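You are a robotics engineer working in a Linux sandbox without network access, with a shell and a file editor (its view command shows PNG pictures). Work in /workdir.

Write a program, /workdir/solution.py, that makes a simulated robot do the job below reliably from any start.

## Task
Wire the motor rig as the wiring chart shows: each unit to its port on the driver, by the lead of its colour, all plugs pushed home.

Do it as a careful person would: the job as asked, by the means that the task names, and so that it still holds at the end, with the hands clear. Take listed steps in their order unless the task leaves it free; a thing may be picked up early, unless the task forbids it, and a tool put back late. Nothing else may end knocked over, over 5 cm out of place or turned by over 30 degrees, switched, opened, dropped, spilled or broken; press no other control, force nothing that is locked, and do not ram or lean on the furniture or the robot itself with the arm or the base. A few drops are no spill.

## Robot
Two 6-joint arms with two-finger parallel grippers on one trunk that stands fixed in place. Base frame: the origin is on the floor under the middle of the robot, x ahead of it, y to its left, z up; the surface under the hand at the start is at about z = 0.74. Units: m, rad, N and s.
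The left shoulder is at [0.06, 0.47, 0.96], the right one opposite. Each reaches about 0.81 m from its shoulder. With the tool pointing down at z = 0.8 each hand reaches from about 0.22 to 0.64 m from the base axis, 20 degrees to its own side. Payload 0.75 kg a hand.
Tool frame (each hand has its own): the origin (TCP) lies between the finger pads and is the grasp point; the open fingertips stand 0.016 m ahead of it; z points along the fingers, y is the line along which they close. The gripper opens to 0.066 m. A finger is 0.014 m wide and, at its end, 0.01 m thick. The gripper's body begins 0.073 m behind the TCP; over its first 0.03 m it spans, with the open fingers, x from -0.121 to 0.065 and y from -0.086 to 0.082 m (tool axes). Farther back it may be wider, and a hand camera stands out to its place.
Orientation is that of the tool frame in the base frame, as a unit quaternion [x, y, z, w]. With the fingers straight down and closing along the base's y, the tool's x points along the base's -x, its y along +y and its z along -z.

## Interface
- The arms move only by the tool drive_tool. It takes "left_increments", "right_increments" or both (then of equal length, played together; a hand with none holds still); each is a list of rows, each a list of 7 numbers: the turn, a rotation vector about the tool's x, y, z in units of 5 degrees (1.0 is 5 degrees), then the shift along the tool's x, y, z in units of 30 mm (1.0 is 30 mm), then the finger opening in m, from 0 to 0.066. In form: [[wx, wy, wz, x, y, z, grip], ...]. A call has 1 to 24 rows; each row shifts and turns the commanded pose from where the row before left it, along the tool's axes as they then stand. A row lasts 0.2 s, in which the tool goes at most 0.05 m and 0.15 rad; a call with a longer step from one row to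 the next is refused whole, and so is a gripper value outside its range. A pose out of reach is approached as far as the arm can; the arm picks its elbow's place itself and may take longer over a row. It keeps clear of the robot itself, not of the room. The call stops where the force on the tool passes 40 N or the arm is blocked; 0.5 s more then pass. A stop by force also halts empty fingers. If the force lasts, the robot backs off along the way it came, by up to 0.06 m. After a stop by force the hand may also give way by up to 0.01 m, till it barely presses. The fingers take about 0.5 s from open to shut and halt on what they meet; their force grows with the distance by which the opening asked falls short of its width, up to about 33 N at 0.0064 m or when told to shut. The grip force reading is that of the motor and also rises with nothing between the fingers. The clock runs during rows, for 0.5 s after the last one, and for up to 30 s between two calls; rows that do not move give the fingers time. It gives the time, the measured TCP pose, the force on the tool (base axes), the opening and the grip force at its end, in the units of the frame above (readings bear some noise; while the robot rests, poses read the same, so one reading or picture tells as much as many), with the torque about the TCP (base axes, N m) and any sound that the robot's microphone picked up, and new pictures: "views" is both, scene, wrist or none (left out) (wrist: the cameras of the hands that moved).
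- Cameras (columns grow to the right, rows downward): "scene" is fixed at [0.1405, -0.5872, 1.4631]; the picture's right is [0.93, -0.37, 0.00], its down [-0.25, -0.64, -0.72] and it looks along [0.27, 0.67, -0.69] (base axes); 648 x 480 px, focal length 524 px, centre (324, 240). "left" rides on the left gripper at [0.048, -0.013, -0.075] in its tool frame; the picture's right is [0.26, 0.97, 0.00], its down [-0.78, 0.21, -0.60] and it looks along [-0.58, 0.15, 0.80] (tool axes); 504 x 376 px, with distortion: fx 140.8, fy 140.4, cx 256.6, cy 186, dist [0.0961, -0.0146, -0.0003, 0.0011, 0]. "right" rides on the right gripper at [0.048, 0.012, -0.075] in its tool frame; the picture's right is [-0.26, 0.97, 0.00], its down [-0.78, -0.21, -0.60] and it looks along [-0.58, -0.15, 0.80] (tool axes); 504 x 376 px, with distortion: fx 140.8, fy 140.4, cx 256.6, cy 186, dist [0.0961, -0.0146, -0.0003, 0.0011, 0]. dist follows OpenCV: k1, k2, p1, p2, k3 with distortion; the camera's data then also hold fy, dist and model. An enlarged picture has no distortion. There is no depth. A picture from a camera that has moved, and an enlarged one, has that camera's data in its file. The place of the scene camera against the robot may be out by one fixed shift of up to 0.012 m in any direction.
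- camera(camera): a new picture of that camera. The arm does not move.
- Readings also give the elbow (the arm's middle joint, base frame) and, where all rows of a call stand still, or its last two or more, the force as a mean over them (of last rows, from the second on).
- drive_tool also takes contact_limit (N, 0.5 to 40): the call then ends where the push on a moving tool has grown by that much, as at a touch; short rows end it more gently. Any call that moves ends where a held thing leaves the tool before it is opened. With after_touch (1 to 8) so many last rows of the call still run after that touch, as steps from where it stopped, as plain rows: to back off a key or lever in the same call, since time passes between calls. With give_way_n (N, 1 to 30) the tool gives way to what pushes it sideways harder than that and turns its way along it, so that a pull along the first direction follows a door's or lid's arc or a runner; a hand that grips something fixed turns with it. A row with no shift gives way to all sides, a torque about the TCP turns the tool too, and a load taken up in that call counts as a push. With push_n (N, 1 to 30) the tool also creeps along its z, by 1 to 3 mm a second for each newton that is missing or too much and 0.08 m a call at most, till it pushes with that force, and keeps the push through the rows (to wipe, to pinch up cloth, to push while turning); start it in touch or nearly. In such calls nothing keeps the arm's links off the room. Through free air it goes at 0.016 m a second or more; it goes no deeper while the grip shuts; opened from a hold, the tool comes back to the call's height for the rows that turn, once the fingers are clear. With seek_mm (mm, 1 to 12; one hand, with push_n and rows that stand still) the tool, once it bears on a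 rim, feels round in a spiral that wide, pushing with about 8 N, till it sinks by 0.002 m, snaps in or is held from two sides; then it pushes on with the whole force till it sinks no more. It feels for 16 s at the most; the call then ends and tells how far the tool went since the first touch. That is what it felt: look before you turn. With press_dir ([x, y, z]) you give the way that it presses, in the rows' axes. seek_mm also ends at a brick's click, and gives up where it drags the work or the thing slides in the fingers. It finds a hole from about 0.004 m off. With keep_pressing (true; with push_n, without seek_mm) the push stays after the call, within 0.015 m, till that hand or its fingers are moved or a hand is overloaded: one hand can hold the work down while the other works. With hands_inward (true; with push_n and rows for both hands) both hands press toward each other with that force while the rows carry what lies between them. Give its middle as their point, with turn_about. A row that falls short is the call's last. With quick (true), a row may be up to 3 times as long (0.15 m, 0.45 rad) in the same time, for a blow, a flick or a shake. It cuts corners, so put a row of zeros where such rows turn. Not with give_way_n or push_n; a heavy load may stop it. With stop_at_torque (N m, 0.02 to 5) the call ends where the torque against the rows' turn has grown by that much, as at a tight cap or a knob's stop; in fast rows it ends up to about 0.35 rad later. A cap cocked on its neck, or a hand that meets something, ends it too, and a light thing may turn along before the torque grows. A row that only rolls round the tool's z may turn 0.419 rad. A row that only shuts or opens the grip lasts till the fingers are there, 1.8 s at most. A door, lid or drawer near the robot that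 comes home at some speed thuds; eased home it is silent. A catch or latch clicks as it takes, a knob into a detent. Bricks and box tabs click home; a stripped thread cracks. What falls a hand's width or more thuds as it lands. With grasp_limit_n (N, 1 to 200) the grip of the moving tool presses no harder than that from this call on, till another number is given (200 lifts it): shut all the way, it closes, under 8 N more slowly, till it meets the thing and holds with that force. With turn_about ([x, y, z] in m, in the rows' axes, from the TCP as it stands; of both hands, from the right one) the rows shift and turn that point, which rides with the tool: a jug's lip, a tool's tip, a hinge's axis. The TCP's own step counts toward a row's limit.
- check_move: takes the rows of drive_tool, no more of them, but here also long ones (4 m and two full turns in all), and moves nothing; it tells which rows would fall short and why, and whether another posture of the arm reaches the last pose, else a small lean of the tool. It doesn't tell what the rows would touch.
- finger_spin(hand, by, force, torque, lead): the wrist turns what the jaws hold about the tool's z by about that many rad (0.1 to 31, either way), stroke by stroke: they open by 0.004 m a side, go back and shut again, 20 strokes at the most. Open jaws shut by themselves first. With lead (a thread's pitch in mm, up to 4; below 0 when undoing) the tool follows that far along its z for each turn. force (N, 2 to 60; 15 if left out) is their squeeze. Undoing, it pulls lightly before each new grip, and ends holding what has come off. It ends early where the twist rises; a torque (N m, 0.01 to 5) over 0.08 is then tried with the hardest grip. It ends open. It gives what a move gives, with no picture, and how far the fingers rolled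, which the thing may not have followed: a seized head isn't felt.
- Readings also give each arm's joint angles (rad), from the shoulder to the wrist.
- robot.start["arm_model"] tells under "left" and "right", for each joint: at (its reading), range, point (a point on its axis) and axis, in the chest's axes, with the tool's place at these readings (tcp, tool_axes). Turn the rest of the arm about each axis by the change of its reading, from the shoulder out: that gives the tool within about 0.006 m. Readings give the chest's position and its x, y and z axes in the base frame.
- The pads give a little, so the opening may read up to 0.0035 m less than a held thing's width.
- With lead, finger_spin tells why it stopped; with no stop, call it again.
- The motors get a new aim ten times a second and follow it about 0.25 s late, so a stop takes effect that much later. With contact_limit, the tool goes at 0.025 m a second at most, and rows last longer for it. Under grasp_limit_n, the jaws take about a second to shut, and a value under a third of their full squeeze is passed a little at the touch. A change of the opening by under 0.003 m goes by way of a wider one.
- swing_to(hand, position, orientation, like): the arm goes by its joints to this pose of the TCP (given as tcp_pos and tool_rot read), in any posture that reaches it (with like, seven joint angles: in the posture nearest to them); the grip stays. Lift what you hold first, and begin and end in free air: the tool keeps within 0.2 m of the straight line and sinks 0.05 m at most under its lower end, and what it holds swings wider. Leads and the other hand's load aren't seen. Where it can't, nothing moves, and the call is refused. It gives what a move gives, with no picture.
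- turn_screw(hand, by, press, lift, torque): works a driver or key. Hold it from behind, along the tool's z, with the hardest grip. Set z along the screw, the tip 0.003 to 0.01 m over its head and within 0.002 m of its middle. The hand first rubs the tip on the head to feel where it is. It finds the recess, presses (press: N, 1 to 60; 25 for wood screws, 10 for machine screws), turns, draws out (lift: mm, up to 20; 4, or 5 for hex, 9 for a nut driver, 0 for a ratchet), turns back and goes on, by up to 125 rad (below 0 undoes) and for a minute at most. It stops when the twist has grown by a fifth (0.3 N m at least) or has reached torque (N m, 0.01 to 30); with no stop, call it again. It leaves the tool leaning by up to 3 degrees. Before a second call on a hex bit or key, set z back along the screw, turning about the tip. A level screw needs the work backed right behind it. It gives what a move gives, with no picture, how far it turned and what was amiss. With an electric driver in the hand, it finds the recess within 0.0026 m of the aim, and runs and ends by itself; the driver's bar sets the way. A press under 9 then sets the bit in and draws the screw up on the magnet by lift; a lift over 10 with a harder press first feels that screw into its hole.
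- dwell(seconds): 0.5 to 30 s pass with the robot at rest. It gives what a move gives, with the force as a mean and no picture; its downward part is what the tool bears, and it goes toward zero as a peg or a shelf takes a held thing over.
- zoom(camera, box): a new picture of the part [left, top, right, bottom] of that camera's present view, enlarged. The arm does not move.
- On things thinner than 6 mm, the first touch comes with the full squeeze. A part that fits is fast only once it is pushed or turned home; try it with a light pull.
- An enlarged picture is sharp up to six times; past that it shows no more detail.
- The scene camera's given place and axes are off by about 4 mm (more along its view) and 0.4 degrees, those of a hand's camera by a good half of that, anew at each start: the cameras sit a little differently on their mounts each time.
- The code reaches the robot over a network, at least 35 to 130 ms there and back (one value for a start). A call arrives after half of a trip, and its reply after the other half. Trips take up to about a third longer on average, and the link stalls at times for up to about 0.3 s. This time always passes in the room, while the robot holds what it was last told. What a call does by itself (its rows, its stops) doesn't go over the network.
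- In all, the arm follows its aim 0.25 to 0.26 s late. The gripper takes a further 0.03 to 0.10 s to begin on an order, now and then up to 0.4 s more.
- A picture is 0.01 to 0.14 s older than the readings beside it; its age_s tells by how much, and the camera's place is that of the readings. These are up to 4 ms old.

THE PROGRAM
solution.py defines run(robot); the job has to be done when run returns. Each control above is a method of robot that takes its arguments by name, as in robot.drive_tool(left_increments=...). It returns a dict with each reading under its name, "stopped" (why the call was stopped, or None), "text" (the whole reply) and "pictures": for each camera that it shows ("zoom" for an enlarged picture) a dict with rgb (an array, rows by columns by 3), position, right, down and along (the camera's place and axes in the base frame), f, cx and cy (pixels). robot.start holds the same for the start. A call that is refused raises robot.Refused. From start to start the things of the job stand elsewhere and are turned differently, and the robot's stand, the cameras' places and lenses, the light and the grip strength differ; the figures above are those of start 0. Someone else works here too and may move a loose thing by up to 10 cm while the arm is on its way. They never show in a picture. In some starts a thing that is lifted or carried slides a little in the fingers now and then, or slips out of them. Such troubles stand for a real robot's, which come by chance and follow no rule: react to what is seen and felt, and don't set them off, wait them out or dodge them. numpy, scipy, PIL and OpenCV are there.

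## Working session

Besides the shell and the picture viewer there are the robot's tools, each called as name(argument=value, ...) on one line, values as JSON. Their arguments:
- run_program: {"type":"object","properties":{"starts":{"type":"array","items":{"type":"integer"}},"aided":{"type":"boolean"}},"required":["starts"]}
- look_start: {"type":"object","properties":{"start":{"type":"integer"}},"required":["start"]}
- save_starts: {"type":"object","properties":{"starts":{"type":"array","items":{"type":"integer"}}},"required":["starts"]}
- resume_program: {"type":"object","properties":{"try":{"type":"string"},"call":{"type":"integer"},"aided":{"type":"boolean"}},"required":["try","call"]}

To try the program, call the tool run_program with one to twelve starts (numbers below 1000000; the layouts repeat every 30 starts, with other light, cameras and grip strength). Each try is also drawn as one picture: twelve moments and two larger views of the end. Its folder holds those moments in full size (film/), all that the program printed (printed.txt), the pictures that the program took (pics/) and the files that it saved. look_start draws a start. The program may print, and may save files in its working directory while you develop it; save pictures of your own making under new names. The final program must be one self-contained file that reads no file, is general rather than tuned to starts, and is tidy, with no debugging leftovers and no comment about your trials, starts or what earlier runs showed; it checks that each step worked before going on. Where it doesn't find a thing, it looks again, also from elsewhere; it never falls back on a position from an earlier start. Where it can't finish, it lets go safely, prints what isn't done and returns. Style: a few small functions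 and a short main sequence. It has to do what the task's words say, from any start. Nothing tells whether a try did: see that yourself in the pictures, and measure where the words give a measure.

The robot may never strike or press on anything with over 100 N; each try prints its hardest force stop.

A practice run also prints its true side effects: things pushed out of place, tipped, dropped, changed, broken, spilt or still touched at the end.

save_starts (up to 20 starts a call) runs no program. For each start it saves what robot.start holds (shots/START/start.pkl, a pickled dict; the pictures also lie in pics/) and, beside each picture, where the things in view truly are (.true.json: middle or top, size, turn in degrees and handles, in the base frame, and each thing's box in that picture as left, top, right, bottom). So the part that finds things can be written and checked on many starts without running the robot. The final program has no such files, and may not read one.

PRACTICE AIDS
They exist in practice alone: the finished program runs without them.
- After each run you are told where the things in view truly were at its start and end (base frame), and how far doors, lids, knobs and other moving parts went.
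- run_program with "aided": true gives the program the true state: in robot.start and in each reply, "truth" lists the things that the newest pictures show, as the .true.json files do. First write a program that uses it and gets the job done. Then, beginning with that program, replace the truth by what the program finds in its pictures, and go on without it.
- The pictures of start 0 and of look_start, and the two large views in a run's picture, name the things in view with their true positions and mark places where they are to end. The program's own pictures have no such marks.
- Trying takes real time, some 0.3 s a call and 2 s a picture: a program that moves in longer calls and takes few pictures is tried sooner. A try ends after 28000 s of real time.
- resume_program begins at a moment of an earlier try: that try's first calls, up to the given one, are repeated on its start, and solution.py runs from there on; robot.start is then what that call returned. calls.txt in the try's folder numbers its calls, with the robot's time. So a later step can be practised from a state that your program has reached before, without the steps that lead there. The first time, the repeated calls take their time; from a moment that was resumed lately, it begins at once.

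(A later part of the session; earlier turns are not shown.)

run_program(starts=[188,182,162,163,169,170,172,175,176,191,165,166])

```text
start 188: the program ran to its end; ended at 1118 s after 809 calls; force stops 0; side effects: none; picture: runs/028_start188/film.png
truly, at the start (base frame, m): red lead middle [0.275, 0.143, 0.743]; red plug middle [0.381, 0.177, 0.746], turned -84.0 degrees; red plug middle [0.386, 0.133, 0.746], turned -84.0 degrees; yellow lead middle [0.343, -0.024, 0.743]; yellow plug middle [0.451, 0.001, 0.746], turned -89.0 degrees; yellow plug middle [0.452, -0.043, 0.746], turned -89.0 degrees; blue lead middle [0.369, 0.39, 0.743]; blue plug middle [0.472, 0.348, 0.746], turned -124.0 degrees; blue plug middle [0.447, 0.312, 0.746], turned -124.0 degrees; orange lead middle [0.316, -0.276, 0.743]; orange plug middle [0.417, -0.23, 0.746], turned -77.0 degrees; orange plug middle [0.427, -0.273, 0.746], turned -77.0 degrees; white lead middle [0.367, 0.093, 0.743]; white plug middle [0.476, 0.108, 0.746], turned -94.0 degrees; white plug middle [0.473, 0.064, 0.746], turned -94.0 degrees; green lead middle [0.273, -0.092, 0.743]
truly, at the end (base frame, m): red lead middle [0.424, 0.227, 0.779]; red plug middle [0.505, 0.33, 0.785], turned -83.0 degrees; red plug middle [0.506, 0.12, 0.785], turned -90.0 degrees; yellow lead middle [0.416, 0.149, 0.764]; yellow plug middle [0.506, 0.26, 0.785], turned -90.0 degrees; yellow plug middle [0.506, 0.04, 0.785], turned -90.0 degrees; blue lead middle [0.402, 0.133, 0.764]; blue plug middle [0.506, 0.19, 0.785], turned -90.0 degrees; blue plug middle [0.506, 0.08, 0.785], turned -90.0 degrees; orange lead middle [0.403, -0.095, 0.762]; orange plug middle [0.506, -0.04, 0.785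], turned -90.0 degrees; orange plug middle [0.506, -0.15, 0.785], turned -90.0 degrees; white lead middle [0.438, -0.131, 0.78]; white plug middle [0.506, -0.22, 0.785], turned -91.0 degrees; white plug middle [0.506, 0.0, 0.785], turned -90.0 degrees; green lead middle [0.415, -0.185, 0.763]
Setback: something is under the fingers
Setback: the white plug is not to be had where it was seen
Setback: the blue plug is not seen in the fingers
Setback: another lead lies over the blue plug
All twelve plugs are home.
real 1777 setbacks 4

start 182: the program ran to its end; ended at 799 s after 588 calls; force stops 0; side effects: none; picture: runs/028_start182/film.png
truly, at the start (base frame, m): red lead middle [0.353, 0.165, 0.744]; red plug middle [0.466, 0.171, 0.746], turned 95.0 degrees; red plug middle [0.452, 0.145, 0.746], turned 72.0 degrees; yellow lead middle [0.347, -0.078, 0.743]; yellow plug middle [0.437, -0.013, 0.746], turned -66.0 degrees; yellow plug middle [0.455, -0.054, 0.746], turned -66.0 degrees; blue lead middle [0.328, 0.304, 0.743]; blue plug middle [0.421, 0.366, 0.746], turned -68.0 degrees; blue plug middle [0.437, 0.325, 0.746], turned -68.0 degrees; orange lead middle [0.363, -0.278, 0.743]; orange plug middle [0.472, -0.258, 0.746], turned -91.0 degrees; orange plug middle [0.472, -0.302, 0.746], turned -91.0 degrees; white lead middle [0.321, 0.146, 0.744]; white plug middle [0.419, 0.098, 0.746], turned -128.0 degrees; white plug middle [0.394, 0.061, 0.746], turned -128.0 degrees; green lead middle [0.323, -0.193, 0.743]
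truly, at the end (base frame, m): red lead middle [0.468, 0.169, 0.783]; red plug middle [0.505, 0.327, 0.785], turned 98.0 degrees; red plug middle [0.505, 0.118, 0.784], turned -82.0 degrees; yellow lead middle [0.46, 0.129, 0.775]; yellow plug middle [0.506, 0.26, 0.785], turned -90.0 degrees; yellow plug middle [0.506, 0.04, 0.784], turned -90.0 degrees; blue lead middle [0.41, 0.135, 0.767]; blue plug middle [0.506, 0.08, 0.785], turned -90.0 degrees; blue plug middle [0.506, 0.19, 0.785], turned -90.0 degrees; orange lead middle [0.411, -0.096, 0.764]; orange plug middle [0.506, -0.15, 0.785], turned -90.0 degrees; orange plug middle [0.506, -0.04, 0.785], turned -90.0 degrees; white lead middle [0.471, -0.062, 0.786]; white plug middle [0.506, -0.219, 0.785], turned -94.0 degrees; white plug middle [0.506, 0.0, 0.785], turned -91.0 degrees; green lead middle [0.414, -0.184, 0.765]
All twelve plugs are home.
real 1335 setbacks 0

start 162: the program ran to its end; ended at 952 s after 716 calls; force stops 1, the hardest at 40 N; side effects: none; picture: runs/028_start162/film.png
truly, at the start (base frame, m): red lead middle [0.293, 0.152, 0.743]; red plug middle [0.403, 0.138, 0.746], turned -109.0 degrees; red plug middle [0.389, 0.096, 0.746], turned -108.0 degrees; yellow lead middle [0.306, -0.145, 0.743]; yellow plug middle [0.406, -0.097, 0.746], turned -76.0 degrees; yellow plug middle [0.417, -0.14, 0.746], turned -76.0 degrees; blue lead middle [0.364, 0.181, 0.743]; blue plug middle [0.463, 0.189, 0.746], turned -76.0 degrees; blue plug middle [0.473, 0.146, 0.746], turned -76.0 degrees; orange lead middle [0.254, -0.237, 0.744]; orange plug middle [0.361, -0.2, 0.746], turned -82.0 degrees; orange plug middle [0.363, -0.245, 0.746], turned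 -83.0 degrees; white lead middle [0.348, 0.076, 0.743]; white plug middle [0.459, 0.068, 0.746], turned -109.0 degrees; white plug middle [0.445, 0.027, 0.746], turned -109.0 degrees; green lead middle [0.325, -0.239, 0.744]
truly, at the end (base frame, m): red lead middle [0.415, 0.179, 0.765]; red plug middle [0.506, 0.28, 0.785], turned -90.0 degrees; red plug middle [0.506, 0.07, 0.785], turned -90.0 degrees; yellow lead middle [0.442, 0.105, 0.772]; yellow plug middle [0.506, 0.21, 0.785], turned -90.0 degrees; yellow plug middle [0.506, -0.01, 0.785], turned -90.0 degrees; blue lead middle [0.428, 0.134, 0.763]; blue plug middle [0.506, 0.14, 0.785], turned -90.0 degrees; blue plug middle [0.506, 0.03, 0.785], turned -90.0 degrees; orange lead middle [0.41, -0.145, 0.769]; orange plug middle [0.506, -0.2, 0.785], turned -90.0 degrees; orange plug middle [0.506, -0.09, 0.785], turned -90.0 degrees; white lead middle [0.417, -0.161, 0.764]; white plug middle [0.506, -0.05, 0.785], turned -90.0 degrees; white plug middle [0.506, -0.27, 0.785], turned -90.0 degrees; green lead middle [0.415, -0.236, 0.763]
Setback: the left arm was stopped
All twelve plugs are home.
real 1530 setbacks 1

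start 163: the program ran to its end; ended at 970 s after 721 calls; force stops 0; side effects: none; picture: runs/028_start163/film.png
truly, at the start (base frame, m): red lead middle [0.35, 0.077, 0.743]; red plug middle [0.434, 0.151, 0.746], turned -60.0 degrees; red plug middle [0.455, 0.113, 0.746], turned -60.0 degrees; yellow lead middle [0.369, -0.036, 0.748]; yellow plug middle [0.463, -0.088, 0.746], turned -127.0 degrees; yellow plug middle [0.437, -0.123, 0.746], turned -127.0 degrees; blue lead middle [0.354, 0.24, 0.743]; blue plug middle [0.457, 0.281, 0.746], turned -80.0 degrees; blue plug middle [0.465, 0.237, 0.746], turned -80.0 degrees; orange lead middle [0.312, -0.311, 0.743]; orange plug middle [0.422, -0.328, 0.746], turned -110.0 degrees; orange plug middle [0.407, -0.369, 0.746], turned -110.0 degrees; white lead middle [0.275, -0.055, 0.743]; white plug middle [0.369, 0.005, 0.746], turned -69.0 degrees; white plug middle [0.384, -0.037, 0.746], turned -69.0 degrees; green lead middle [0.352, -0.149, 0.743]
truly, at the end (base frame, m): red lead middle [0.445, 0.151, 0.783]; red plug middle [0.505, 0.279, 0.786], turned -87.0 degrees; red plug middle [0.505, 0.071, 0.785], turned -93.0 degrees; yellow lead middle [0.473, 0.131, 0.791]; yellow plug middle [0.506, 0.21, 0.785], turned 89.0 degrees; yellow plug middle [0.505, -0.009, 0.785], turned -93.0 degrees; blue lead middle [0.422, 0.087, 0.77]; blue plug middle [0.506, 0.03, 0.785], turned -90.0 degrees; blue plug middle [0.506, 0.14, 0.785], turned -90.0 degrees; orange lead middle [0.409, -0.147, 0.771]; orange plug middle [0.506, -0.2, 0.785], turned -91.0 degrees; orange plug middle [0.506, -0.09, 0.785], turned -90.0 degrees; white lead middle [0.416, -0.159, 0.764]; white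 plug middle [0.506, -0.05, 0.785], turned -90.0 degrees; white plug middle [0.506, -0.27, 0.785], turned -91.0 degrees; green lead middle [0.414, -0.234, 0.763]
Setback: something is under the fingers
Setback: another lead lies over the blue plug
Setback: the blue plug is not seen in the fingers
All twelve plugs are home.
real 1582 setbacks 3

start 169: the program ran to its end; ended at 885 s after 629 calls; force stops 0; side effects: none; picture: runs/028_start169/film.png
truly, at the start (base frame, m): red lead middle [0.299, 0.199, 0.745]; red plug middle [0.381, 0.261, 0.746], turned -72.0 degrees; red plug middle [0.413, 0.227, 0.746], turned -69.0 degrees; yellow lead middle [0.302, 0.061, 0.743]; yellow plug middle [0.412, 0.046, 0.746], turned -109.0 degrees; yellow plug middle [0.398, 0.004, 0.746], turned -109.0 degrees; blue lead middle [0.254, 0.372, 0.743]; blue plug middle [0.364, 0.386, 0.746], turned -94.0 degrees; blue plug middle [0.361, 0.342, 0.746], turned -94.0 degrees; orange lead middle [0.31, -0.196, 0.743]; orange plug middle [0.419, -0.175, 0.746], turned -90.0 degrees; orange plug middle [0.419, -0.219, 0.746], turned -90.0 degrees; white lead middle [0.282, 0.157, 0.743]; white plug middle [0.392, 0.148, 0.746], turned -105.0 degrees; white plug middle [0.38, 0.105, 0.746], turned -105.0 degrees; green lead middle [0.233, -0.032, 0.743]
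truly, at the end (base frame, m): red lead middle [0.365, 0.274, 0.762]; red plug middle [0.455, 0.38, 0.785], turned -89.0 degrees; red plug middle [0.456, 0.17, 0.785], turned -90.0 degrees; yellow lead middle [0.37, 0.193, 0.767]; yellow plug middle [0.456, 0.31, 0.785], turned -89.0 degrees; yellow plug middle [0.456, 0.09, 0.785], turned -90.0 degrees; blue lead middle [0.356, 0.194, 0.77]; blue plug middle [0.456, 0.13, 0.785], turned -90.0 degrees; blue plug middle [0.456, 0.24, 0.785], turned 89.0 degrees; orange lead middle [0.352, -0.047, 0.764]; orange plug middle [0.456, 0.01, 0.785], turned -90.0 degrees; orange plug middle [0.456, -0.1, 0.785], turned -90.0 degrees; white lead middle [0.363, -0.063, 0.77]; white plug middle [0.455, 0.049, 0.785], turned -86.0 degrees; white plug middle [0.456, -0.169, 0.785], turned -92.0 degrees; green lead middle [0.365, -0.135, 0.764]
All twelve plugs are home.
real 1416 setbacks 0

start 170: the program ran to its end; ended at 973 s after 700 calls; force stops 0; side effects: none; picture: runs/028_start170/film.png
truly, at the start (base frame, m): red lead middle [0.331, 0.151, 0.743]; red plug middle [0.444, 0.137, 0.746], turned -129.0 degrees; red plug middle [0.417, 0.102, 0.746], turned -129.0 degrees; yellow lead middle [0.311, -0.084, 0.743]; yellow plug middle [0.421, -0.069, 0.746], turned -93.0 degrees; yellow plug middle [0.418, -0.113, 0.746], turned -93.0 degrees; blue lead middle [0.217, 0.204, 0.741]; blue plug middle [0.327, 0.221, 0.746], turned -93.0 degrees; blue plug middle [0.325, 0.177, 0.746], turned -93.0 degrees; orange lead middle [0.279, -0.256, 0.744]; orange plug middle [0.389, -0.276, 0.746], turned -107.0 degrees; orange plug middle [0.373, -0.313, 0.746], turned -115.0 degrees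; white lead middle [0.291, 0.025, 0.743]; white plug middle [0.401, 0.037, 0.746], turned -95.0 degrees; white plug middle [0.397, -0.007, 0.746], turned -95.0 degrees; green lead middle [0.257, -0.196, 0.743]
truly, at the end (base frame, m): red lead middle [0.415, 0.167, 0.766]; red plug middle [0.506, 0.28, 0.785], turned -90.0 degrees; red plug middle [0.506, 0.07, 0.786], turned -90.0 degrees; yellow lead middle [0.434, 0.1, 0.768]; yellow plug middle [0.506, -0.01, 0.785], turned -90.0 degrees; yellow plug middle [0.506, 0.21, 0.785], turned -90.0 degrees; blue lead middle [0.401, 0.084, 0.765]; blue plug middle [0.506, 0.14, 0.785], turned -90.0 degrees; blue plug middle [0.506, 0.03, 0.785], turned -90.0 degrees; orange lead middle [0.407, -0.162, 0.769]; orange plug middle [0.506, -0.09, 0.785], turned -90.0 degrees; orange plug middle [0.506, -0.2, 0.785], turned -90.0 degrees; white lead middle [0.417, -0.159, 0.763]; white plug middle [0.506, -0.05, 0.785], turned -90.0 degrees; white plug middle [0.506, -0.27, 0.785], turned -90.0 degrees; green lead middle [0.422, -0.231, 0.771]
Setback: the right arm was stopped
Setback: the green plug is not seen in the fingers
Setback: the right arm was stopped
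Setback: the fingers do not hold the green plug alone
All twelve plugs are home.
real 1525 setbacks 4

start 172: the program ran to its end; ended at 1085 s after 723 calls; force stops 0; side effects: none; picture: runs/028_start172/film.png
truly, at the start (base frame, m): red lead middle [0.262, 0.164, 0.743]; red plug middle [0.371, 0.14, 0.746], turned -114.0 degrees; red plug middle [0.353, 0.099, 0.746], turned -114.0 degrees; yellow lead middle [0.276, -0.052, 0.743]; yellow plug middle [0.386, -0.046, 0.746], turned -98.0 degrees; yellow plug middle [0.381, -0.089, 0.746], turned -100.0 degrees; blue lead middle [0.336, 0.303, 0.743]; blue plug middle [0.435, 0.254, 0.746], turned -128.0 degrees; blue plug middle [0.408, 0.219, 0.746], turned -128.0 degrees; orange lead middle [0.361, -0.274, 0.743]; orange plug middle [0.469, -0.302, 0.746], turned -116.0 degrees; orange plug middle [0.449, -0.342, 0.746], turned -116.0 degrees; white lead middle [0.353, -0.048, 0.743]; white plug middle [0.448, 0.012, 0.746], turned -69.0 degrees; white plug middle [0.461, -0.032, 0.746], turned -67.0 degrees; green lead middle [0.365, -0.133, 0.743]
truly, at the end (base frame, m): red lead middle [0.414, 0.176, 0.765]; red plug middle [0.506, 0.28, 0.785], turned -90.0 degrees; red plug middle [0.506, 0.07, 0.785], turned -90.0 degrees; yellow lead middle [0.419, 0.096, 0.781]; yellow plug middle [0.506, 0.21, 0.785], turned 90.0 degrees; yellow plug middle [0.506, -0.01, 0.785], turned -90.0 degrees; blue lead middle [0.411, 0.085, 0.764]; blue plug middle [0.506, 0.03, 0.785], turned -90.0 degrees; blue plug middle [0.506, 0.14, 0.785], turned -90.0 degrees; orange lead middle [0.411, -0.16, 0.768]; orange plug middle [0.506, -0.2, 0.785], turned -91.0 degrees; orange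 plug middle [0.506, -0.09, 0.785], turned -90.0 degrees; white lead middle [0.422, -0.151, 0.767]; white plug middle [0.506, -0.05, 0.785], turned -90.0 degrees; green lead middle [0.415, -0.238, 0.762]; green plug middle [0.506, -0.13, 0.785], turned -90.0 degrees
Setback: something is under the fingers
All twelve plugs are home.
real 1711 setbacks 1

start 175: the program ran to its end; ended at 725 s after 541 calls; force stops 0; side effects: none; picture: runs/028_start175/film.png
truly, at the start (base frame, m): red lead middle [0.238, 0.115, 0.742]; red plug middle [0.349, 0.122, 0.746], turned -97.0 degrees; red plug middle [0.343, 0.079, 0.746], turned -97.0 degrees; yellow lead middle [0.301, -0.037, 0.743]; yellow plug middle [0.412, -0.032, 0.746], turned -99.0 degrees; yellow plug middle [0.406, -0.075, 0.746], turned -99.0 degrees; blue lead middle [0.353, 0.166, 0.743]; blue plug middle [0.461, 0.14, 0.746], turned -115.0 degrees; blue plug middle [0.442, 0.1, 0.746], turned -115.0 degrees; orange lead middle [0.271, -0.263, 0.743]; orange plug middle [0.379, -0.287, 0.746], turned -114.0 degrees; orange plug middle [0.361, -0.327, 0.746], turned -114.0 degrees; white lead middle [0.333, 0.027, 0.743]; white plug middle [0.442, 0.045, 0.746], turned -92.0 degrees; white plug middle [0.441, 0.001, 0.746], turned -92.0 degrees; green lead middle [0.316, -0.161, 0.743]
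truly, at the end (base frame, m): red lead middle [0.412, 0.176, 0.769]; red plug middle [0.506, 0.28, 0.785], turned -90.0 degrees; red plug middle [0.506, 0.07, 0.785], turned -90.0 degrees; yellow lead middle [0.414, 0.099, 0.769]; yellow plug middle [0.506, 0.21, 0.785], turned -90.0 degrees; yellow plug middle [0.506, -0.01, 0.785], turned -91.0 degrees; blue lead middle [0.402, 0.087, 0.763]; blue plug middle [0.506, 0.14, 0.785], turned -90.0 degrees; blue plug middle [0.506, 0.03, 0.785], turned -90.0 degrees; orange lead middle [0.408, -0.147, 0.77]; orange plug middle [0.506, -0.2, 0.785], turned -91.0 degrees; orange plug middle [0.506, -0.09, 0.785], turned -90.0 degrees; white lead middle [0.417, -0.16, 0.764]; white plug middle [0.506, -0.05, 0.785], turned -90.0 degrees; green lead middle [0.414, -0.234, 0.763]; green plug middle [0.506, -0.13, 0.785], turned -90.0 degrees
All twelve plugs are home.
real 1204 setbacks 0

start 176: the program ran to its end; ended at 769 s after 592 calls; force stops 0; side effects: none; picture: runs/028_start176/film.png
truly, at the start (base frame, m): red lead middle [0.269, 0.196, 0.743]; red plug middle [0.377, 0.224, 0.746], turned -88.0 degrees; red plug middle [0.379, 0.18, 0.746], turned -88.0 degrees; yellow lead middle [0.247, -0.043, 0.743]; yellow plug middle [0.357, -0.033, 0.746], turned -96.0 degrees; yellow plug middle [0.353, -0.076, 0.746], turned -96.0 degrees; blue lead middle [0.192, 0.24, 0.742]; blue plug middle [0.277, 0.311, 0.746], turned -61.0 degrees; blue plug middle [0.298, 0.273, 0.746], turned -62.0 degrees; orange lead middle [0.272, -0.192, 0.743]; orange plug middle [0.379, -0.224, 0.746], turned -118.0 degrees; orange plug middle [0.358, -0.262, 0.746], turned -118.0 degrees;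 white lead middle [0.294, 0.048, 0.743]; white plug middle [0.371, 0.128, 0.746], turned -55.0 degrees; white plug middle [0.396, 0.091, 0.746], turned -55.0 degrees; green lead middle [0.27, -0.113, 0.743]
truly, at the end (base frame, m): red lead middle [0.364, 0.225, 0.764]; red plug middle [0.456, 0.33, 0.785], turned -90.0 degrees; red plug middle [0.456, 0.12, 0.785], turned -89.0 degrees; yellow lead middle [0.366, 0.15, 0.765]; yellow plug middle [0.456, 0.26, 0.785], turned -89.0 degrees; yellow plug middle [0.456, 0.04, 0.785], turned -90.0 degrees; blue lead middle [0.352, 0.134, 0.764]; blue plug middle [0.456, 0.19, 0.785], turned -90.0 degrees; blue plug middle [0.456, 0.08, 0.785], turned -90.0 degrees; orange lead middle [0.358, -0.103, 0.77]; orange plug middle [0.456, -0.15, 0.785], turned -89.0 degrees; orange plug middle [0.456, -0.04, 0.785], turned -90.0 degrees; white lead middle [0.37, -0.103, 0.767]; white plug middle [0.456, 0.0, 0.785], turned -90.0 degrees; white plug middle [0.456, -0.22, 0.785], turned -91.0 degrees; green lead middle [0.364, -0.184, 0.764]
All twelve plugs are home.
real 1268 setbacks 0

start 191: the program ran to its end; ended at 821 s after 605 calls; force stops 0; side effects: none; picture: runs/028_start191/film.png
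truly, at the start (base frame, m): red lead middle [0.35, 0.143, 0.743]; red plug middle [0.461, 0.132, 0.746], turned -106.0 degrees; red plug middle [0.448, 0.09, 0.746], turned -107.0 degrees; yellow lead middle [0.345, -0.194, 0.743]; yellow plug middle [0.443, -0.143, 0.746], turned -74.0 degrees; yellow plug middle [0.455, -0.185, 0.746], turned -74.0 degrees; blue lead middle [0.307, 0.184, 0.743]; blue plug middle [0.405, 0.238, 0.746], turned -73.0 degrees; blue plug middle [0.417, 0.196, 0.746], turned -74.0 degrees; orange lead middle [0.273, -0.34, 0.744]; orange plug middle [0.369, -0.279, 0.746], turned -70.0 degrees; orange plug middle [0.383, -0.336, 0.746], turned -74.0 degrees; white lead middle [0.331, 0.066, 0.743]; white plug middle [0.434, 0.026, 0.746], turned -122.0 degrees; white plug middle [0.411, -0.011, 0.746], turned -122.0 degrees; green lead middle [0.34, -0.281, 0.743]
truly, at the end (base frame, m): red lead middle [0.433, 0.107, 0.769]; red plug middle [0.505, 0.229, 0.785], turned -87.0 degrees; red plug middle [0.506, 0.02, 0.785], turned -90.0 degrees; yellow lead middle [0.44, 0.051, 0.769]; yellow plug middle [0.506, -0.06, 0.785], turned -91.0 degrees; yellow plug middle [0.506, 0.16, 0.786], turned -89.0 degrees; blue lead middle [0.411, 0.059, 0.768]; blue plug middle [0.506, -0.02, 0.785], turned -90.0 degrees; blue plug middle [0.506, 0.09, 0.785], turned 90.0 degrees; orange lead middle [0.41, -0.196, 0.766]; orange plug middle [0.506, -0.25, 0.785], turned -90.0 degrees; orange plug middle [0.506, -0.14, 0.785], turned -90.0 degrees; white lead middle [0.417, -0.21, 0.764]; white plug middle [0.506, -0.1, 0.785], turned -90.0 degrees; white plug middle [0.506, -0.32, 0.785], turned -90.0 degrees; green lead middle [0.414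, -0.285, 0.763]
All twelve plugs are home.
real 1378 setbacks 0

start 165: the program ran to its end; ended at 1693 s after 1063 calls; force stops 1, the hardest at 40 N; side effects: none; picture: runs/028_start165/film.png
truly, at the start (base frame, m): red lead middle [0.278, 0.107, 0.743]; red plug middle [0.377, 0.163, 0.746], turned -71.0 degrees; red plug middle [0.387, 0.12, 0.746], turned -74.0 degrees; yellow lead middle [0.246, -0.108, 0.744]; yellow plug middle [0.346, -0.06, 0.746], turned -74.0 degrees; yellow plug middle [0.355, -0.101, 0.746], turned -77.0 degrees; blue lead middle [0.187, 0.275, 0.742]; blue plug middle [0.296, 0.252, 0.746], turned -113.0 degrees; blue plug middle [0.278, 0.212, 0.746], turned -113.0 degrees; orange lead middle [0.149, -0.282, 0.739]; orange plug middle [0.256, -0.252, 0.746], turned -86.0 degrees; orange plug middle [0.259, -0.296, 0.746], turned -86.0 degrees; white lead middle [0.248, 0.023, 0.743]; white plug middle [0.348, 0.042, 0.746], turned -93.0 degrees; white plug middle [0.362, -0.004, 0.746], turned -100.0 degrees; green lead middle [0.263, -0.161, 0.744]
truly, at the end (base frame, m): red lead middle [0.363, 0.175, 0.765]; red plug middle [0.456, 0.28, 0.785], turned -89.0 degrees; red plug middle [0.456, 0.07, 0.785], turned -91.0 degrees; yellow lead middle [0.419, 0.119, 0.785]; yellow plug middle [0.456, -0.01, 0.786], turned 92.0 degrees; yellow plug middle [0.456, 0.21, 0.785], turned 95.0 degrees; blue lead middle [0.352, 0.084, 0.762]; blue plug middle [0.456, 0.14, 0.785], turned -90.0 degrees; blue plug middle [0.456, 0.03, 0.784], turned -90.0 degrees; orange lead middle [0.436, -0.169, 0.814]; orange plug middle [0.456, -0.2, 0.785], turned -90.0 degrees; orange plug middle [0.455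, -0.091, 0.784], turned -88.0 degrees; white lead middle [0.397, -0.136, 0.765]; white plug middle [0.456, -0.05, 0.785], turned -90.0 degrees; white plug middle [0.456, -0.27, 0.785], turned -91.0 degrees; green lead middle [0.404, -0.188, 0.781]
Setback: something is under the fingers
Setback: something is under the fingers
Setback: the right arm was stopped
Setback: the yellow plug is not to be had where it was seen
Setback: the yellow plug is not to be had where it was seen
Setback: the yellow plug is not to be had where it was seen
Setback: the right arm was stopped
Setback: the right hand did not get there
Setback: something is under the fingers
Setback: something is under the fingers
Setback: something is under the fingers
Setback: the yellow plug is not to be had where it was seen
Setback: the yellow plug is not to be had where it was seen
Setback: the yellow plug does not go into socket 3
All twelve plugs are home.
real 2583 setbacks 14

start 166: the program ran to its end; ended at 1044 s after 750 calls; force stops 0; side effects: none; picture: runs/028_start166/film.png
truly, at the start (base frame, m): red lead middle [0.351, 0.102, 0.743]; red plug middle [0.457, 0.07, 0.746], turned -118.0 degrees; red plug middle [0.436, 0.031, 0.746], turned -118.0 degrees; yellow lead middle [0.289, -0.141, 0.743]; yellow plug middle [0.4, -0.139, 0.746], turned -100.0 degrees; yellow plug middle [0.392, -0.182, 0.746], turned -99.0 degrees; blue lead middle [0.284, 0.142, 0.744]; blue plug middle [0.39, 0.175, 0.746], turned -85.0 degrees; blue plug middle [0.395, 0.131, 0.746], turned -88.0 degrees; orange lead middle [0.353, -0.454, 0.743]; orange plug middle [0.442, -0.388, 0.746], turned -65.0 degrees; orange plug middle [0.461, -0.428, 0.746], turned -65.0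 degrees; white lead middle [0.309, -0.112, 0.744]; white plug middle [0.398, -0.047, 0.746], turned -65.0 degrees; white plug middle [0.416, -0.087, 0.746], turned -65.0 degrees; green lead middle [0.376, -0.215, 0.743]
truly, at the end (base frame, m): red lead middle [0.414, 0.076, 0.764]; red plug middle [0.506, 0.18, 0.785], turned -90.0 degrees; red plug middle [0.506, -0.03, 0.785], turned -90.0 degrees; yellow lead middle [0.464, -0.043, 0.784]; yellow plug middle [0.506, -0.11, 0.785], turned -90.0 degrees; yellow plug middle [0.506, 0.109, 0.785], turned 92.0 degrees; blue lead middle [0.483, -0.035, 0.775]; blue plug middle [0.506, -0.07, 0.785], turned 87.0 degrees; blue plug middle [0.506, 0.04, 0.785], turned 91.0 degrees; orange lead middle [0.455, -0.184, 0.774]; orange plug middle [0.506, -0.19, 0.785], turned -90.0 degrees; orange plug middle [0.506, -0.3, 0.785], turned -91.0 degrees; white lead middle [0.456, -0.22, 0.788]; white plug middle [0.506, -0.15, 0.785], turned -88.0 degrees; white plug middle [0.505, -0.368, 0.785], turned -97.0 degrees; green lead middle [0.449, -0.324, 0.767]
Setback: the right arm was stopped
All twelve plugs are home.
real 1745 setbacks 1
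```

```bash
cd /workdir; python3 sm.py 028 | grep -E '!|###' | grep -v "^[0-9]*S" | cut -c1-190 | grep -v "start165" | head -40; grep -h -B3 "passed its limit" runs/028_*/log.txt | cut -c1-170
```

```text
##### 028_start162 ['call 716 real 1530 cpu 226 MB 202']  0.5211 -0.036 wired 12
299 3.3 l red (-118,163,-20) s0.96 c2.6 H3 t25 -> BATTERY ! the force on the tool passed its limit at 40 !the left arm was stopped lay [-190.0, 220.0, 7.7] yaw -0.6 !SBATTERY:-16.9/0.51/0
##### 028_start163 ['call 721 real 1582 cpu 216 MB 200']  0.5301 -0.018 wired 12
164 5.8 l yellow (-94,8,-67) s0.86 c0.5 t31 -> 3 !something is under the fingers
408 6.1 l blue (-100,220,74) s0.97 c7.1 t25 -> ELBOW !another lead lies over the blue plug lay [-190.0, 160.0, 7.0] yaw -0.4 !popS !SBASE:-16.6/0.52/0 !SELBOW:-20.9/0.5/0SSSSSSS
475 8.4 l blue (-152,195,-106) s0.80 c9.3 t25 -> ELBOW !the blue plug is not seen in the fingers
427 11.6 r yellow (-136,-21,64) s0.59 c5.6 t19 -> 3 !something is under the fingers
456 12.0 l yellow (-169,-51,16) s0.46 c5.4 t19 -> BASE !something is under the fingers
466 13.4 r yellow (-170,-55,9) s0.56 c6.1 t8 -> pull(-211,-65,165)(-209,15,119) | 3.8 r yellow (-201,-67,-177) s0.30 c0.0 t16 -> 3 !thud ! the force on the tool passed its limit at 40 !the r
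517 18.9 r yellow (-127,-89,-162) s0.88 c2.7 H14 t8 -> pull(-68,18,77)(-130,98,91) | 19.1 r yellow (-127,-89,-162) s0.86 c2.7 H14 t25 -> 3 | 13.0 r yellow (-129,-93,-140) s0.41 c15.5 H13 t8 
534 18.4 r yellow (-127,-88,-159) s0.87 c2.5 H13 t25 -> 3 | 11.2 r yellow (-85,62,-99) s0.30 c3.5 H14 t8 -> pull(-84,41,84)(-171,42,13) !the yellow plug is not to be had where it was seen
552 19.2 r yellow (-128,-90,-165) s0.83 c2.7 H14 t16 -> 3 | 21.2 l yellow (-126,-91,-150) s0.73 c14.5 H13 t8 -> pull(-100,47,-96)(-150,127,-84) | 19.7 r yellow (-126,-91,-150) s0.71 c14.5 H1
570 16.7 r yellow (-128,-88,-153) s0.90 c1.9 H13 t8 -> pull(-129,-89,24)(-149,-49,119) ! the force on the tool changed by as much as  !the right arm was stopped
584 1.6 r yellow (-137,-69,-146) s0.95 c0.5 H3 t25 -> 3 !the right hand did not get there lay [-100.0, 40.0, 7.0] yaw 0.3 !thud ! the held thing left the tool; the commanded  !S3:-16.7/0.34/
621 21.9 l yellow (-59,-36,148) s0.56 c0.8 H14 t25 -> relay(-62,-34,-32) | 10.5 r yellow (-49,-41,-18) s0.44 c3.7 H5 t31 -> 3 !something is under the fingers
636 14.3 r yellow (-44,-29,-6) s0.57 c4.4 H4 t31 -> 3 !something is under the fingers
645 14.4 l yellow (-41,-26,-3) s0.42 c3.0 H4 t31 -> 3 !something is under the fingers
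655 17.2 l yellow (-41,-26,-8) s0.48 c3.4 H4 t31 -> 3 | 23.3 r yellow (-39,-26,-2) s0.40 c4.6 H4 t31 -> 3 | none !the yellow plug is not to be had where it was seen
667 28.1 r yellow (-39,-25,-2) s0.47 c5.7 H4 t31 -> 3 | none !the yellow plug is not to be had where it was seen
684 noneSSSSSS !S3:-17.0/0.46/0 !S4:-15.8/0.67/1SSSSSS
802 none !START OVER BASE !pop lay [-160.0, 40.0, 7.0] yaw -0.3S !SBASE:-16.7/0.58/0SSSSSSSSSS
931 11.1 l yellow (-134,57,-102) s0.90 c7.5 H5 t25 -> 3 !the yellow plug does not go into socket 3 lay [-130.0, 100.0, 10.8] yaw -1.0 !S3:-17.2/0.47/0
##### 028_start166 ['call 750 real 1745 cpu 245 MB 228']  0.5129 -0.138 wired 12
518 15.1 r yellow (-104,-75,78) s0.96 c2.6 H27 t8 -> pull(-110,-87,84)(-231,-66,-4) ! the force on the tool changed by as much as  !the right arm was stopped
##### 028_start169 ['call 629 real 1416 cpu 209 MB 199'] 0.4824 0.0845  wired 12
175 -2.0 l yellow (-78,-42,-70) s0.96 c0.0 t25 -> 3 L !S3:-15.4/0.99/1S
##### 028_start170 ['call 700 real 1525 cpu 205 MB 199']  0.5103 -0.037 wired 12
409 8.3 r green (-142,-172,-100) s0.75 c7.8 H20 t8 -> pull(-164,-58,-36)(-231,63,-69) ! the force on the tool changed by as much as  !the right arm was stopped
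463 6.7 r green (-129,-183,-72) s0.97 c7.9 t25 -> 6 !the green plug is not seen in the fingers
479 9.0 r green (-125,-189,-61) s0.80 c9.3 t8 -> pull(-158,-197,72)(-211,-216,18) ! the force on the tool changed by as much as  !the right arm was stopped
493 9.1 r green (-128,-197,-58) s0.88 c10.2 t25 -> 6 !the fingers do not hold the green plug alone
##### 028_start172 ['call 723 real 1711 cpu 303 MB 201']  0.5166 -0.035 wired 12
495 8.0 l yellow (-204,56,-59) s0.81 c4.0 t25 -> BASE !something is under the fingers
##### 028_start175 ['call 541 real 1204 cpu 160 MB 201']  0.5125 -0.037 wired 12
##### 028_start176 ['call 592 real 1268 cpu 175 MB 199'] 0.4696 0.0229  wired 12
##### 028_start182 ['call 588 real 1335 cpu 184 MB 197'] 0.5215 0.0173  wired 12
##### 028_start188 ['call 809 real 1777 cpu 266 MB 200'] 0.5289 0.0273  wired 12
194 0.3 l white (-47,43,-4) s0.75 c0.0 t31 -> 4 L !S4:-13.0/0.69/0.25
250 1.7 r white (-139,-41,-52) s0.60 c2.4 t16 -> GRIP !something is under the fingers
260 8.0 r white (-138,-41,-52) s0.68 c3.1 t25 -> GRIP | none !the white plug is not to be had where it was seen
    move l [8.9, 0.5, 0.5] to [-25.9, 309.5, 64.1] left [4.3, 0.5, -0.0] [0.0, -0.9, 0.3] F [-17.0, 4.1, 2.8]
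    look 317 in_hand 551
  in hand 0.0103 [2.2, 0.5, 24.3] [-0.6, -31.9] 0.96
STOPPED stopped in row 3 (left hand): the force on the tool passed its limit at 40 N (the readings are from after the stop); the commanded pose is now the measured one [5
--
    move r [-3.4, 0.4, -12.6] to [-194.7, -66.4, 32.6] left [-0.3, 0.1, 0.0] [0.0, -0.1, 0.2] F [0.1, 1.0, 1.7]
    move r [-3.6, -0.1, -11.5] to [-198.0, -66.6, 21.0] left [-0.2, -0.4, 0.5] [0.0, 0.3, -0.1] F [1.1, 1.0, 1.2]
    TEXT heard: thud
STOPPED stopped in row 2 (right hand): the force on the tool passed its limit at 40 N (the readings are from after the stop); the commanded pose is now the measured one [
```

```bash
cd /workdir && python3 sm.py 028_start165 all | cut -c1-150 | head -24
```

```text
##### 028_start165 ['call 1063 real 2583 cpu 438 MB 200']  0.4731 -0.028 wired 12
32 -0.7 l red (-93,192,19) s0.98 c0.9 t25 -> BATTERY LS
68 -2.0 l red (-77,151,-38) s0.98 c0.0 t25 -> 1 LS
104 -1.6 r green (-98,-160,-6) s0.96 c0.0 t19 -> LAMP LS
138 -1.7 r green (-64,-104,35) s0.97 c0.0 t19 -> 6 LS
175 1.5 r yellow<w (-111,-78,78) s0.90 c0.0 t25 -> relay(-112,-82,78) lay [-130.0, 0.0, 7.0] yaw -0.5
195 -0.5 r white (-108,25,-10) s0.97 c0.1 t25 -> GRIP LS
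228 -2.0 r white (-128,43,74) s0.93 c0.0 t25 -> 4 LS
262 0.4 l blue (-190,242,-24) s0.83 c1.7 t16 -> 2 LS
299 -1.8 l blue (-151,281,77) s0.96 c0.1 t25 -> ELBOW LS
333 5.3 r orange (-209,-270,4) s0.92 c2.8 t25 -> relay(-205,-269,-176) lay [-160.0, -280.0, 7.0] yaw -25.2
355 2.3 r orange (-162,-277,4) s0.96 c0.7 t19 -> 5 LS
391 3.6 r orange (-180,-203,-100) s0.95 c5.6 t25 -> WRIST LS
427 11.6 r yellow (-136,-21,64) s0.59 c5.6 t19 -> 3 !something is under the fingers
436 16.0 r yellow (-134,-17,65) s0.59 c5.7 t8 -> pull(-148,-56,-88)(-209,-57,-151) o0.0039
456 12.0 l yellow (-169,-51,16) s0.46 c5.4 t19 -> BASE !something is under the fingers
466 13.4 r yellow (-170,-55,9) s0.56 c6.1 t8 -> pull(-211,-65,165)(-209,15,119) | 3.8 r yellow (-201,-67,-177) s0.30 c0.0 t16 -> 3 !thud ! the force o
480 11.4 l yellow (-169,-58,-3) s0.69 c6.1 t25 -> 3 | 12.6 l yellow (-175,-74,-24) s0.46 c5.4 t25 -> BASE LS
517 18.9 r yellow (-127,-89,-162) s0.88 c2.7 H14 t8 -> pull(-68,18,77)(-130,98,91) | 19.1 r yellow (-127,-89,-162) s0.86 c2.7 H14 t25 -> 3 | 13.0 r ye
534 18.4 r yellow (-127,-88,-159) s0.87 c2.5 H13 t25 -> 3 | 11.2 r yellow (-85,62,-99) s0.30 c3.5 H14 t8 -> pull(-84,41,84)(-171,42,13) !the yellow pl
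552 19.2 r yellow (-128,-90,-165) s0.83 c2.7 H14 t16 -> 3 | 21.2 l yellow (-126,-91,-150) s0.73 c14.5 H13 t8 -> pull(-100,47,-96)(-150,127,-84) | 19.7
570 16.7 r yellow (-128,-88,-153) s0.90 c1.9 H13 t8 -> pull(-129,-89,24)(-149,-49,119) ! the force on the tool changed by as much as  !the right arm w
584 1.6 r yellow (-137,-69,-146) s0.95 c0.5 H3 t25 -> 3 !the right hand did not get there lay [-100.0, 40.0, 7.0] yaw 0.3 !thud ! the held thing left 
621 21.9 l yellow (-59,-36,148) s0.56 c0.8 H14 t25 -> relay(-62,-34,-32) | 10.5 r yellow (-49,-41,-18) s0.44 c3.7 H5 t31 -> 3 !something is under the 
```

```bash
cd /workdir && ls *.py && wc -l main.py && diff main.py main_028.py && diff main_027.py main_028.py; cat build.py
```

```text
an1.py
ba.py
build.py
core.py
dev.py
devlog.py
devrun.py
final_022.py
final_027.py
geo.py
kin.py
lint.py
main.py
main_013.py
main_016.py
main_017.py
main_018.py
main_020.py
main_021.py
main_022.py
main_023.py
main_027.py
main_028.py
mont.py
p1.py
p2.py
p3.py
p4.py
p5.py
p6.py
p7.py
plugs.py
probe.py
sm.py
solution.py
st.py
sv.py
t1.py
t_bundle.py
t_ch0.py
t_ch1.py
t_ch2.py
t_col.py
t_col2.py
t_dbl.py
t_driver.py
t_err.py
t_font.py
t_fr.py
t_fr2.py
t_fr3.py
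t_fz.py
t_ih.py
t_j.py
t_k.py
t_lay.py
t_loc.py
t_loop.py
t_ord.py
t_peg.py
t_pl.py
t_plug.py
t_push.py
t_re.py
t_reach.py
t_reg.py
t_seat.py
t_shape.py
t_snap.py
t_sp.py
t_sp2.py
t_top.py
t_tw.py
t_white.py
tg.py
tp.py
tv.py
vis.py
1559 main.py
1068c1068,1069
<         if depth - before < 0.0005 and (depth > PIN - 0.0015 and force > 12 or depth < 0.0025 and force > 9):
---
>         halted = depth - before < 0.0005 and (depth > PIN - 0.0015 and force > 12 or depth < 0.0025 and force > 9)
>         if halted or norm(hand.force) > 29:
import sys
s=open('/workdir/main.py').read()
if len(sys.argv)>1 and sys.argv[1]=='final':
    s=''.join(l for l in s.splitlines(True) if not l.rstrip().endswith('#D')).replace('#F ','')
else:
    s=s.replace('from devlog import',"import sys; sys.path.insert(0,'/workdir')\nfrom devlog import")
open('/workdir/solution.py','w').write(s)
```

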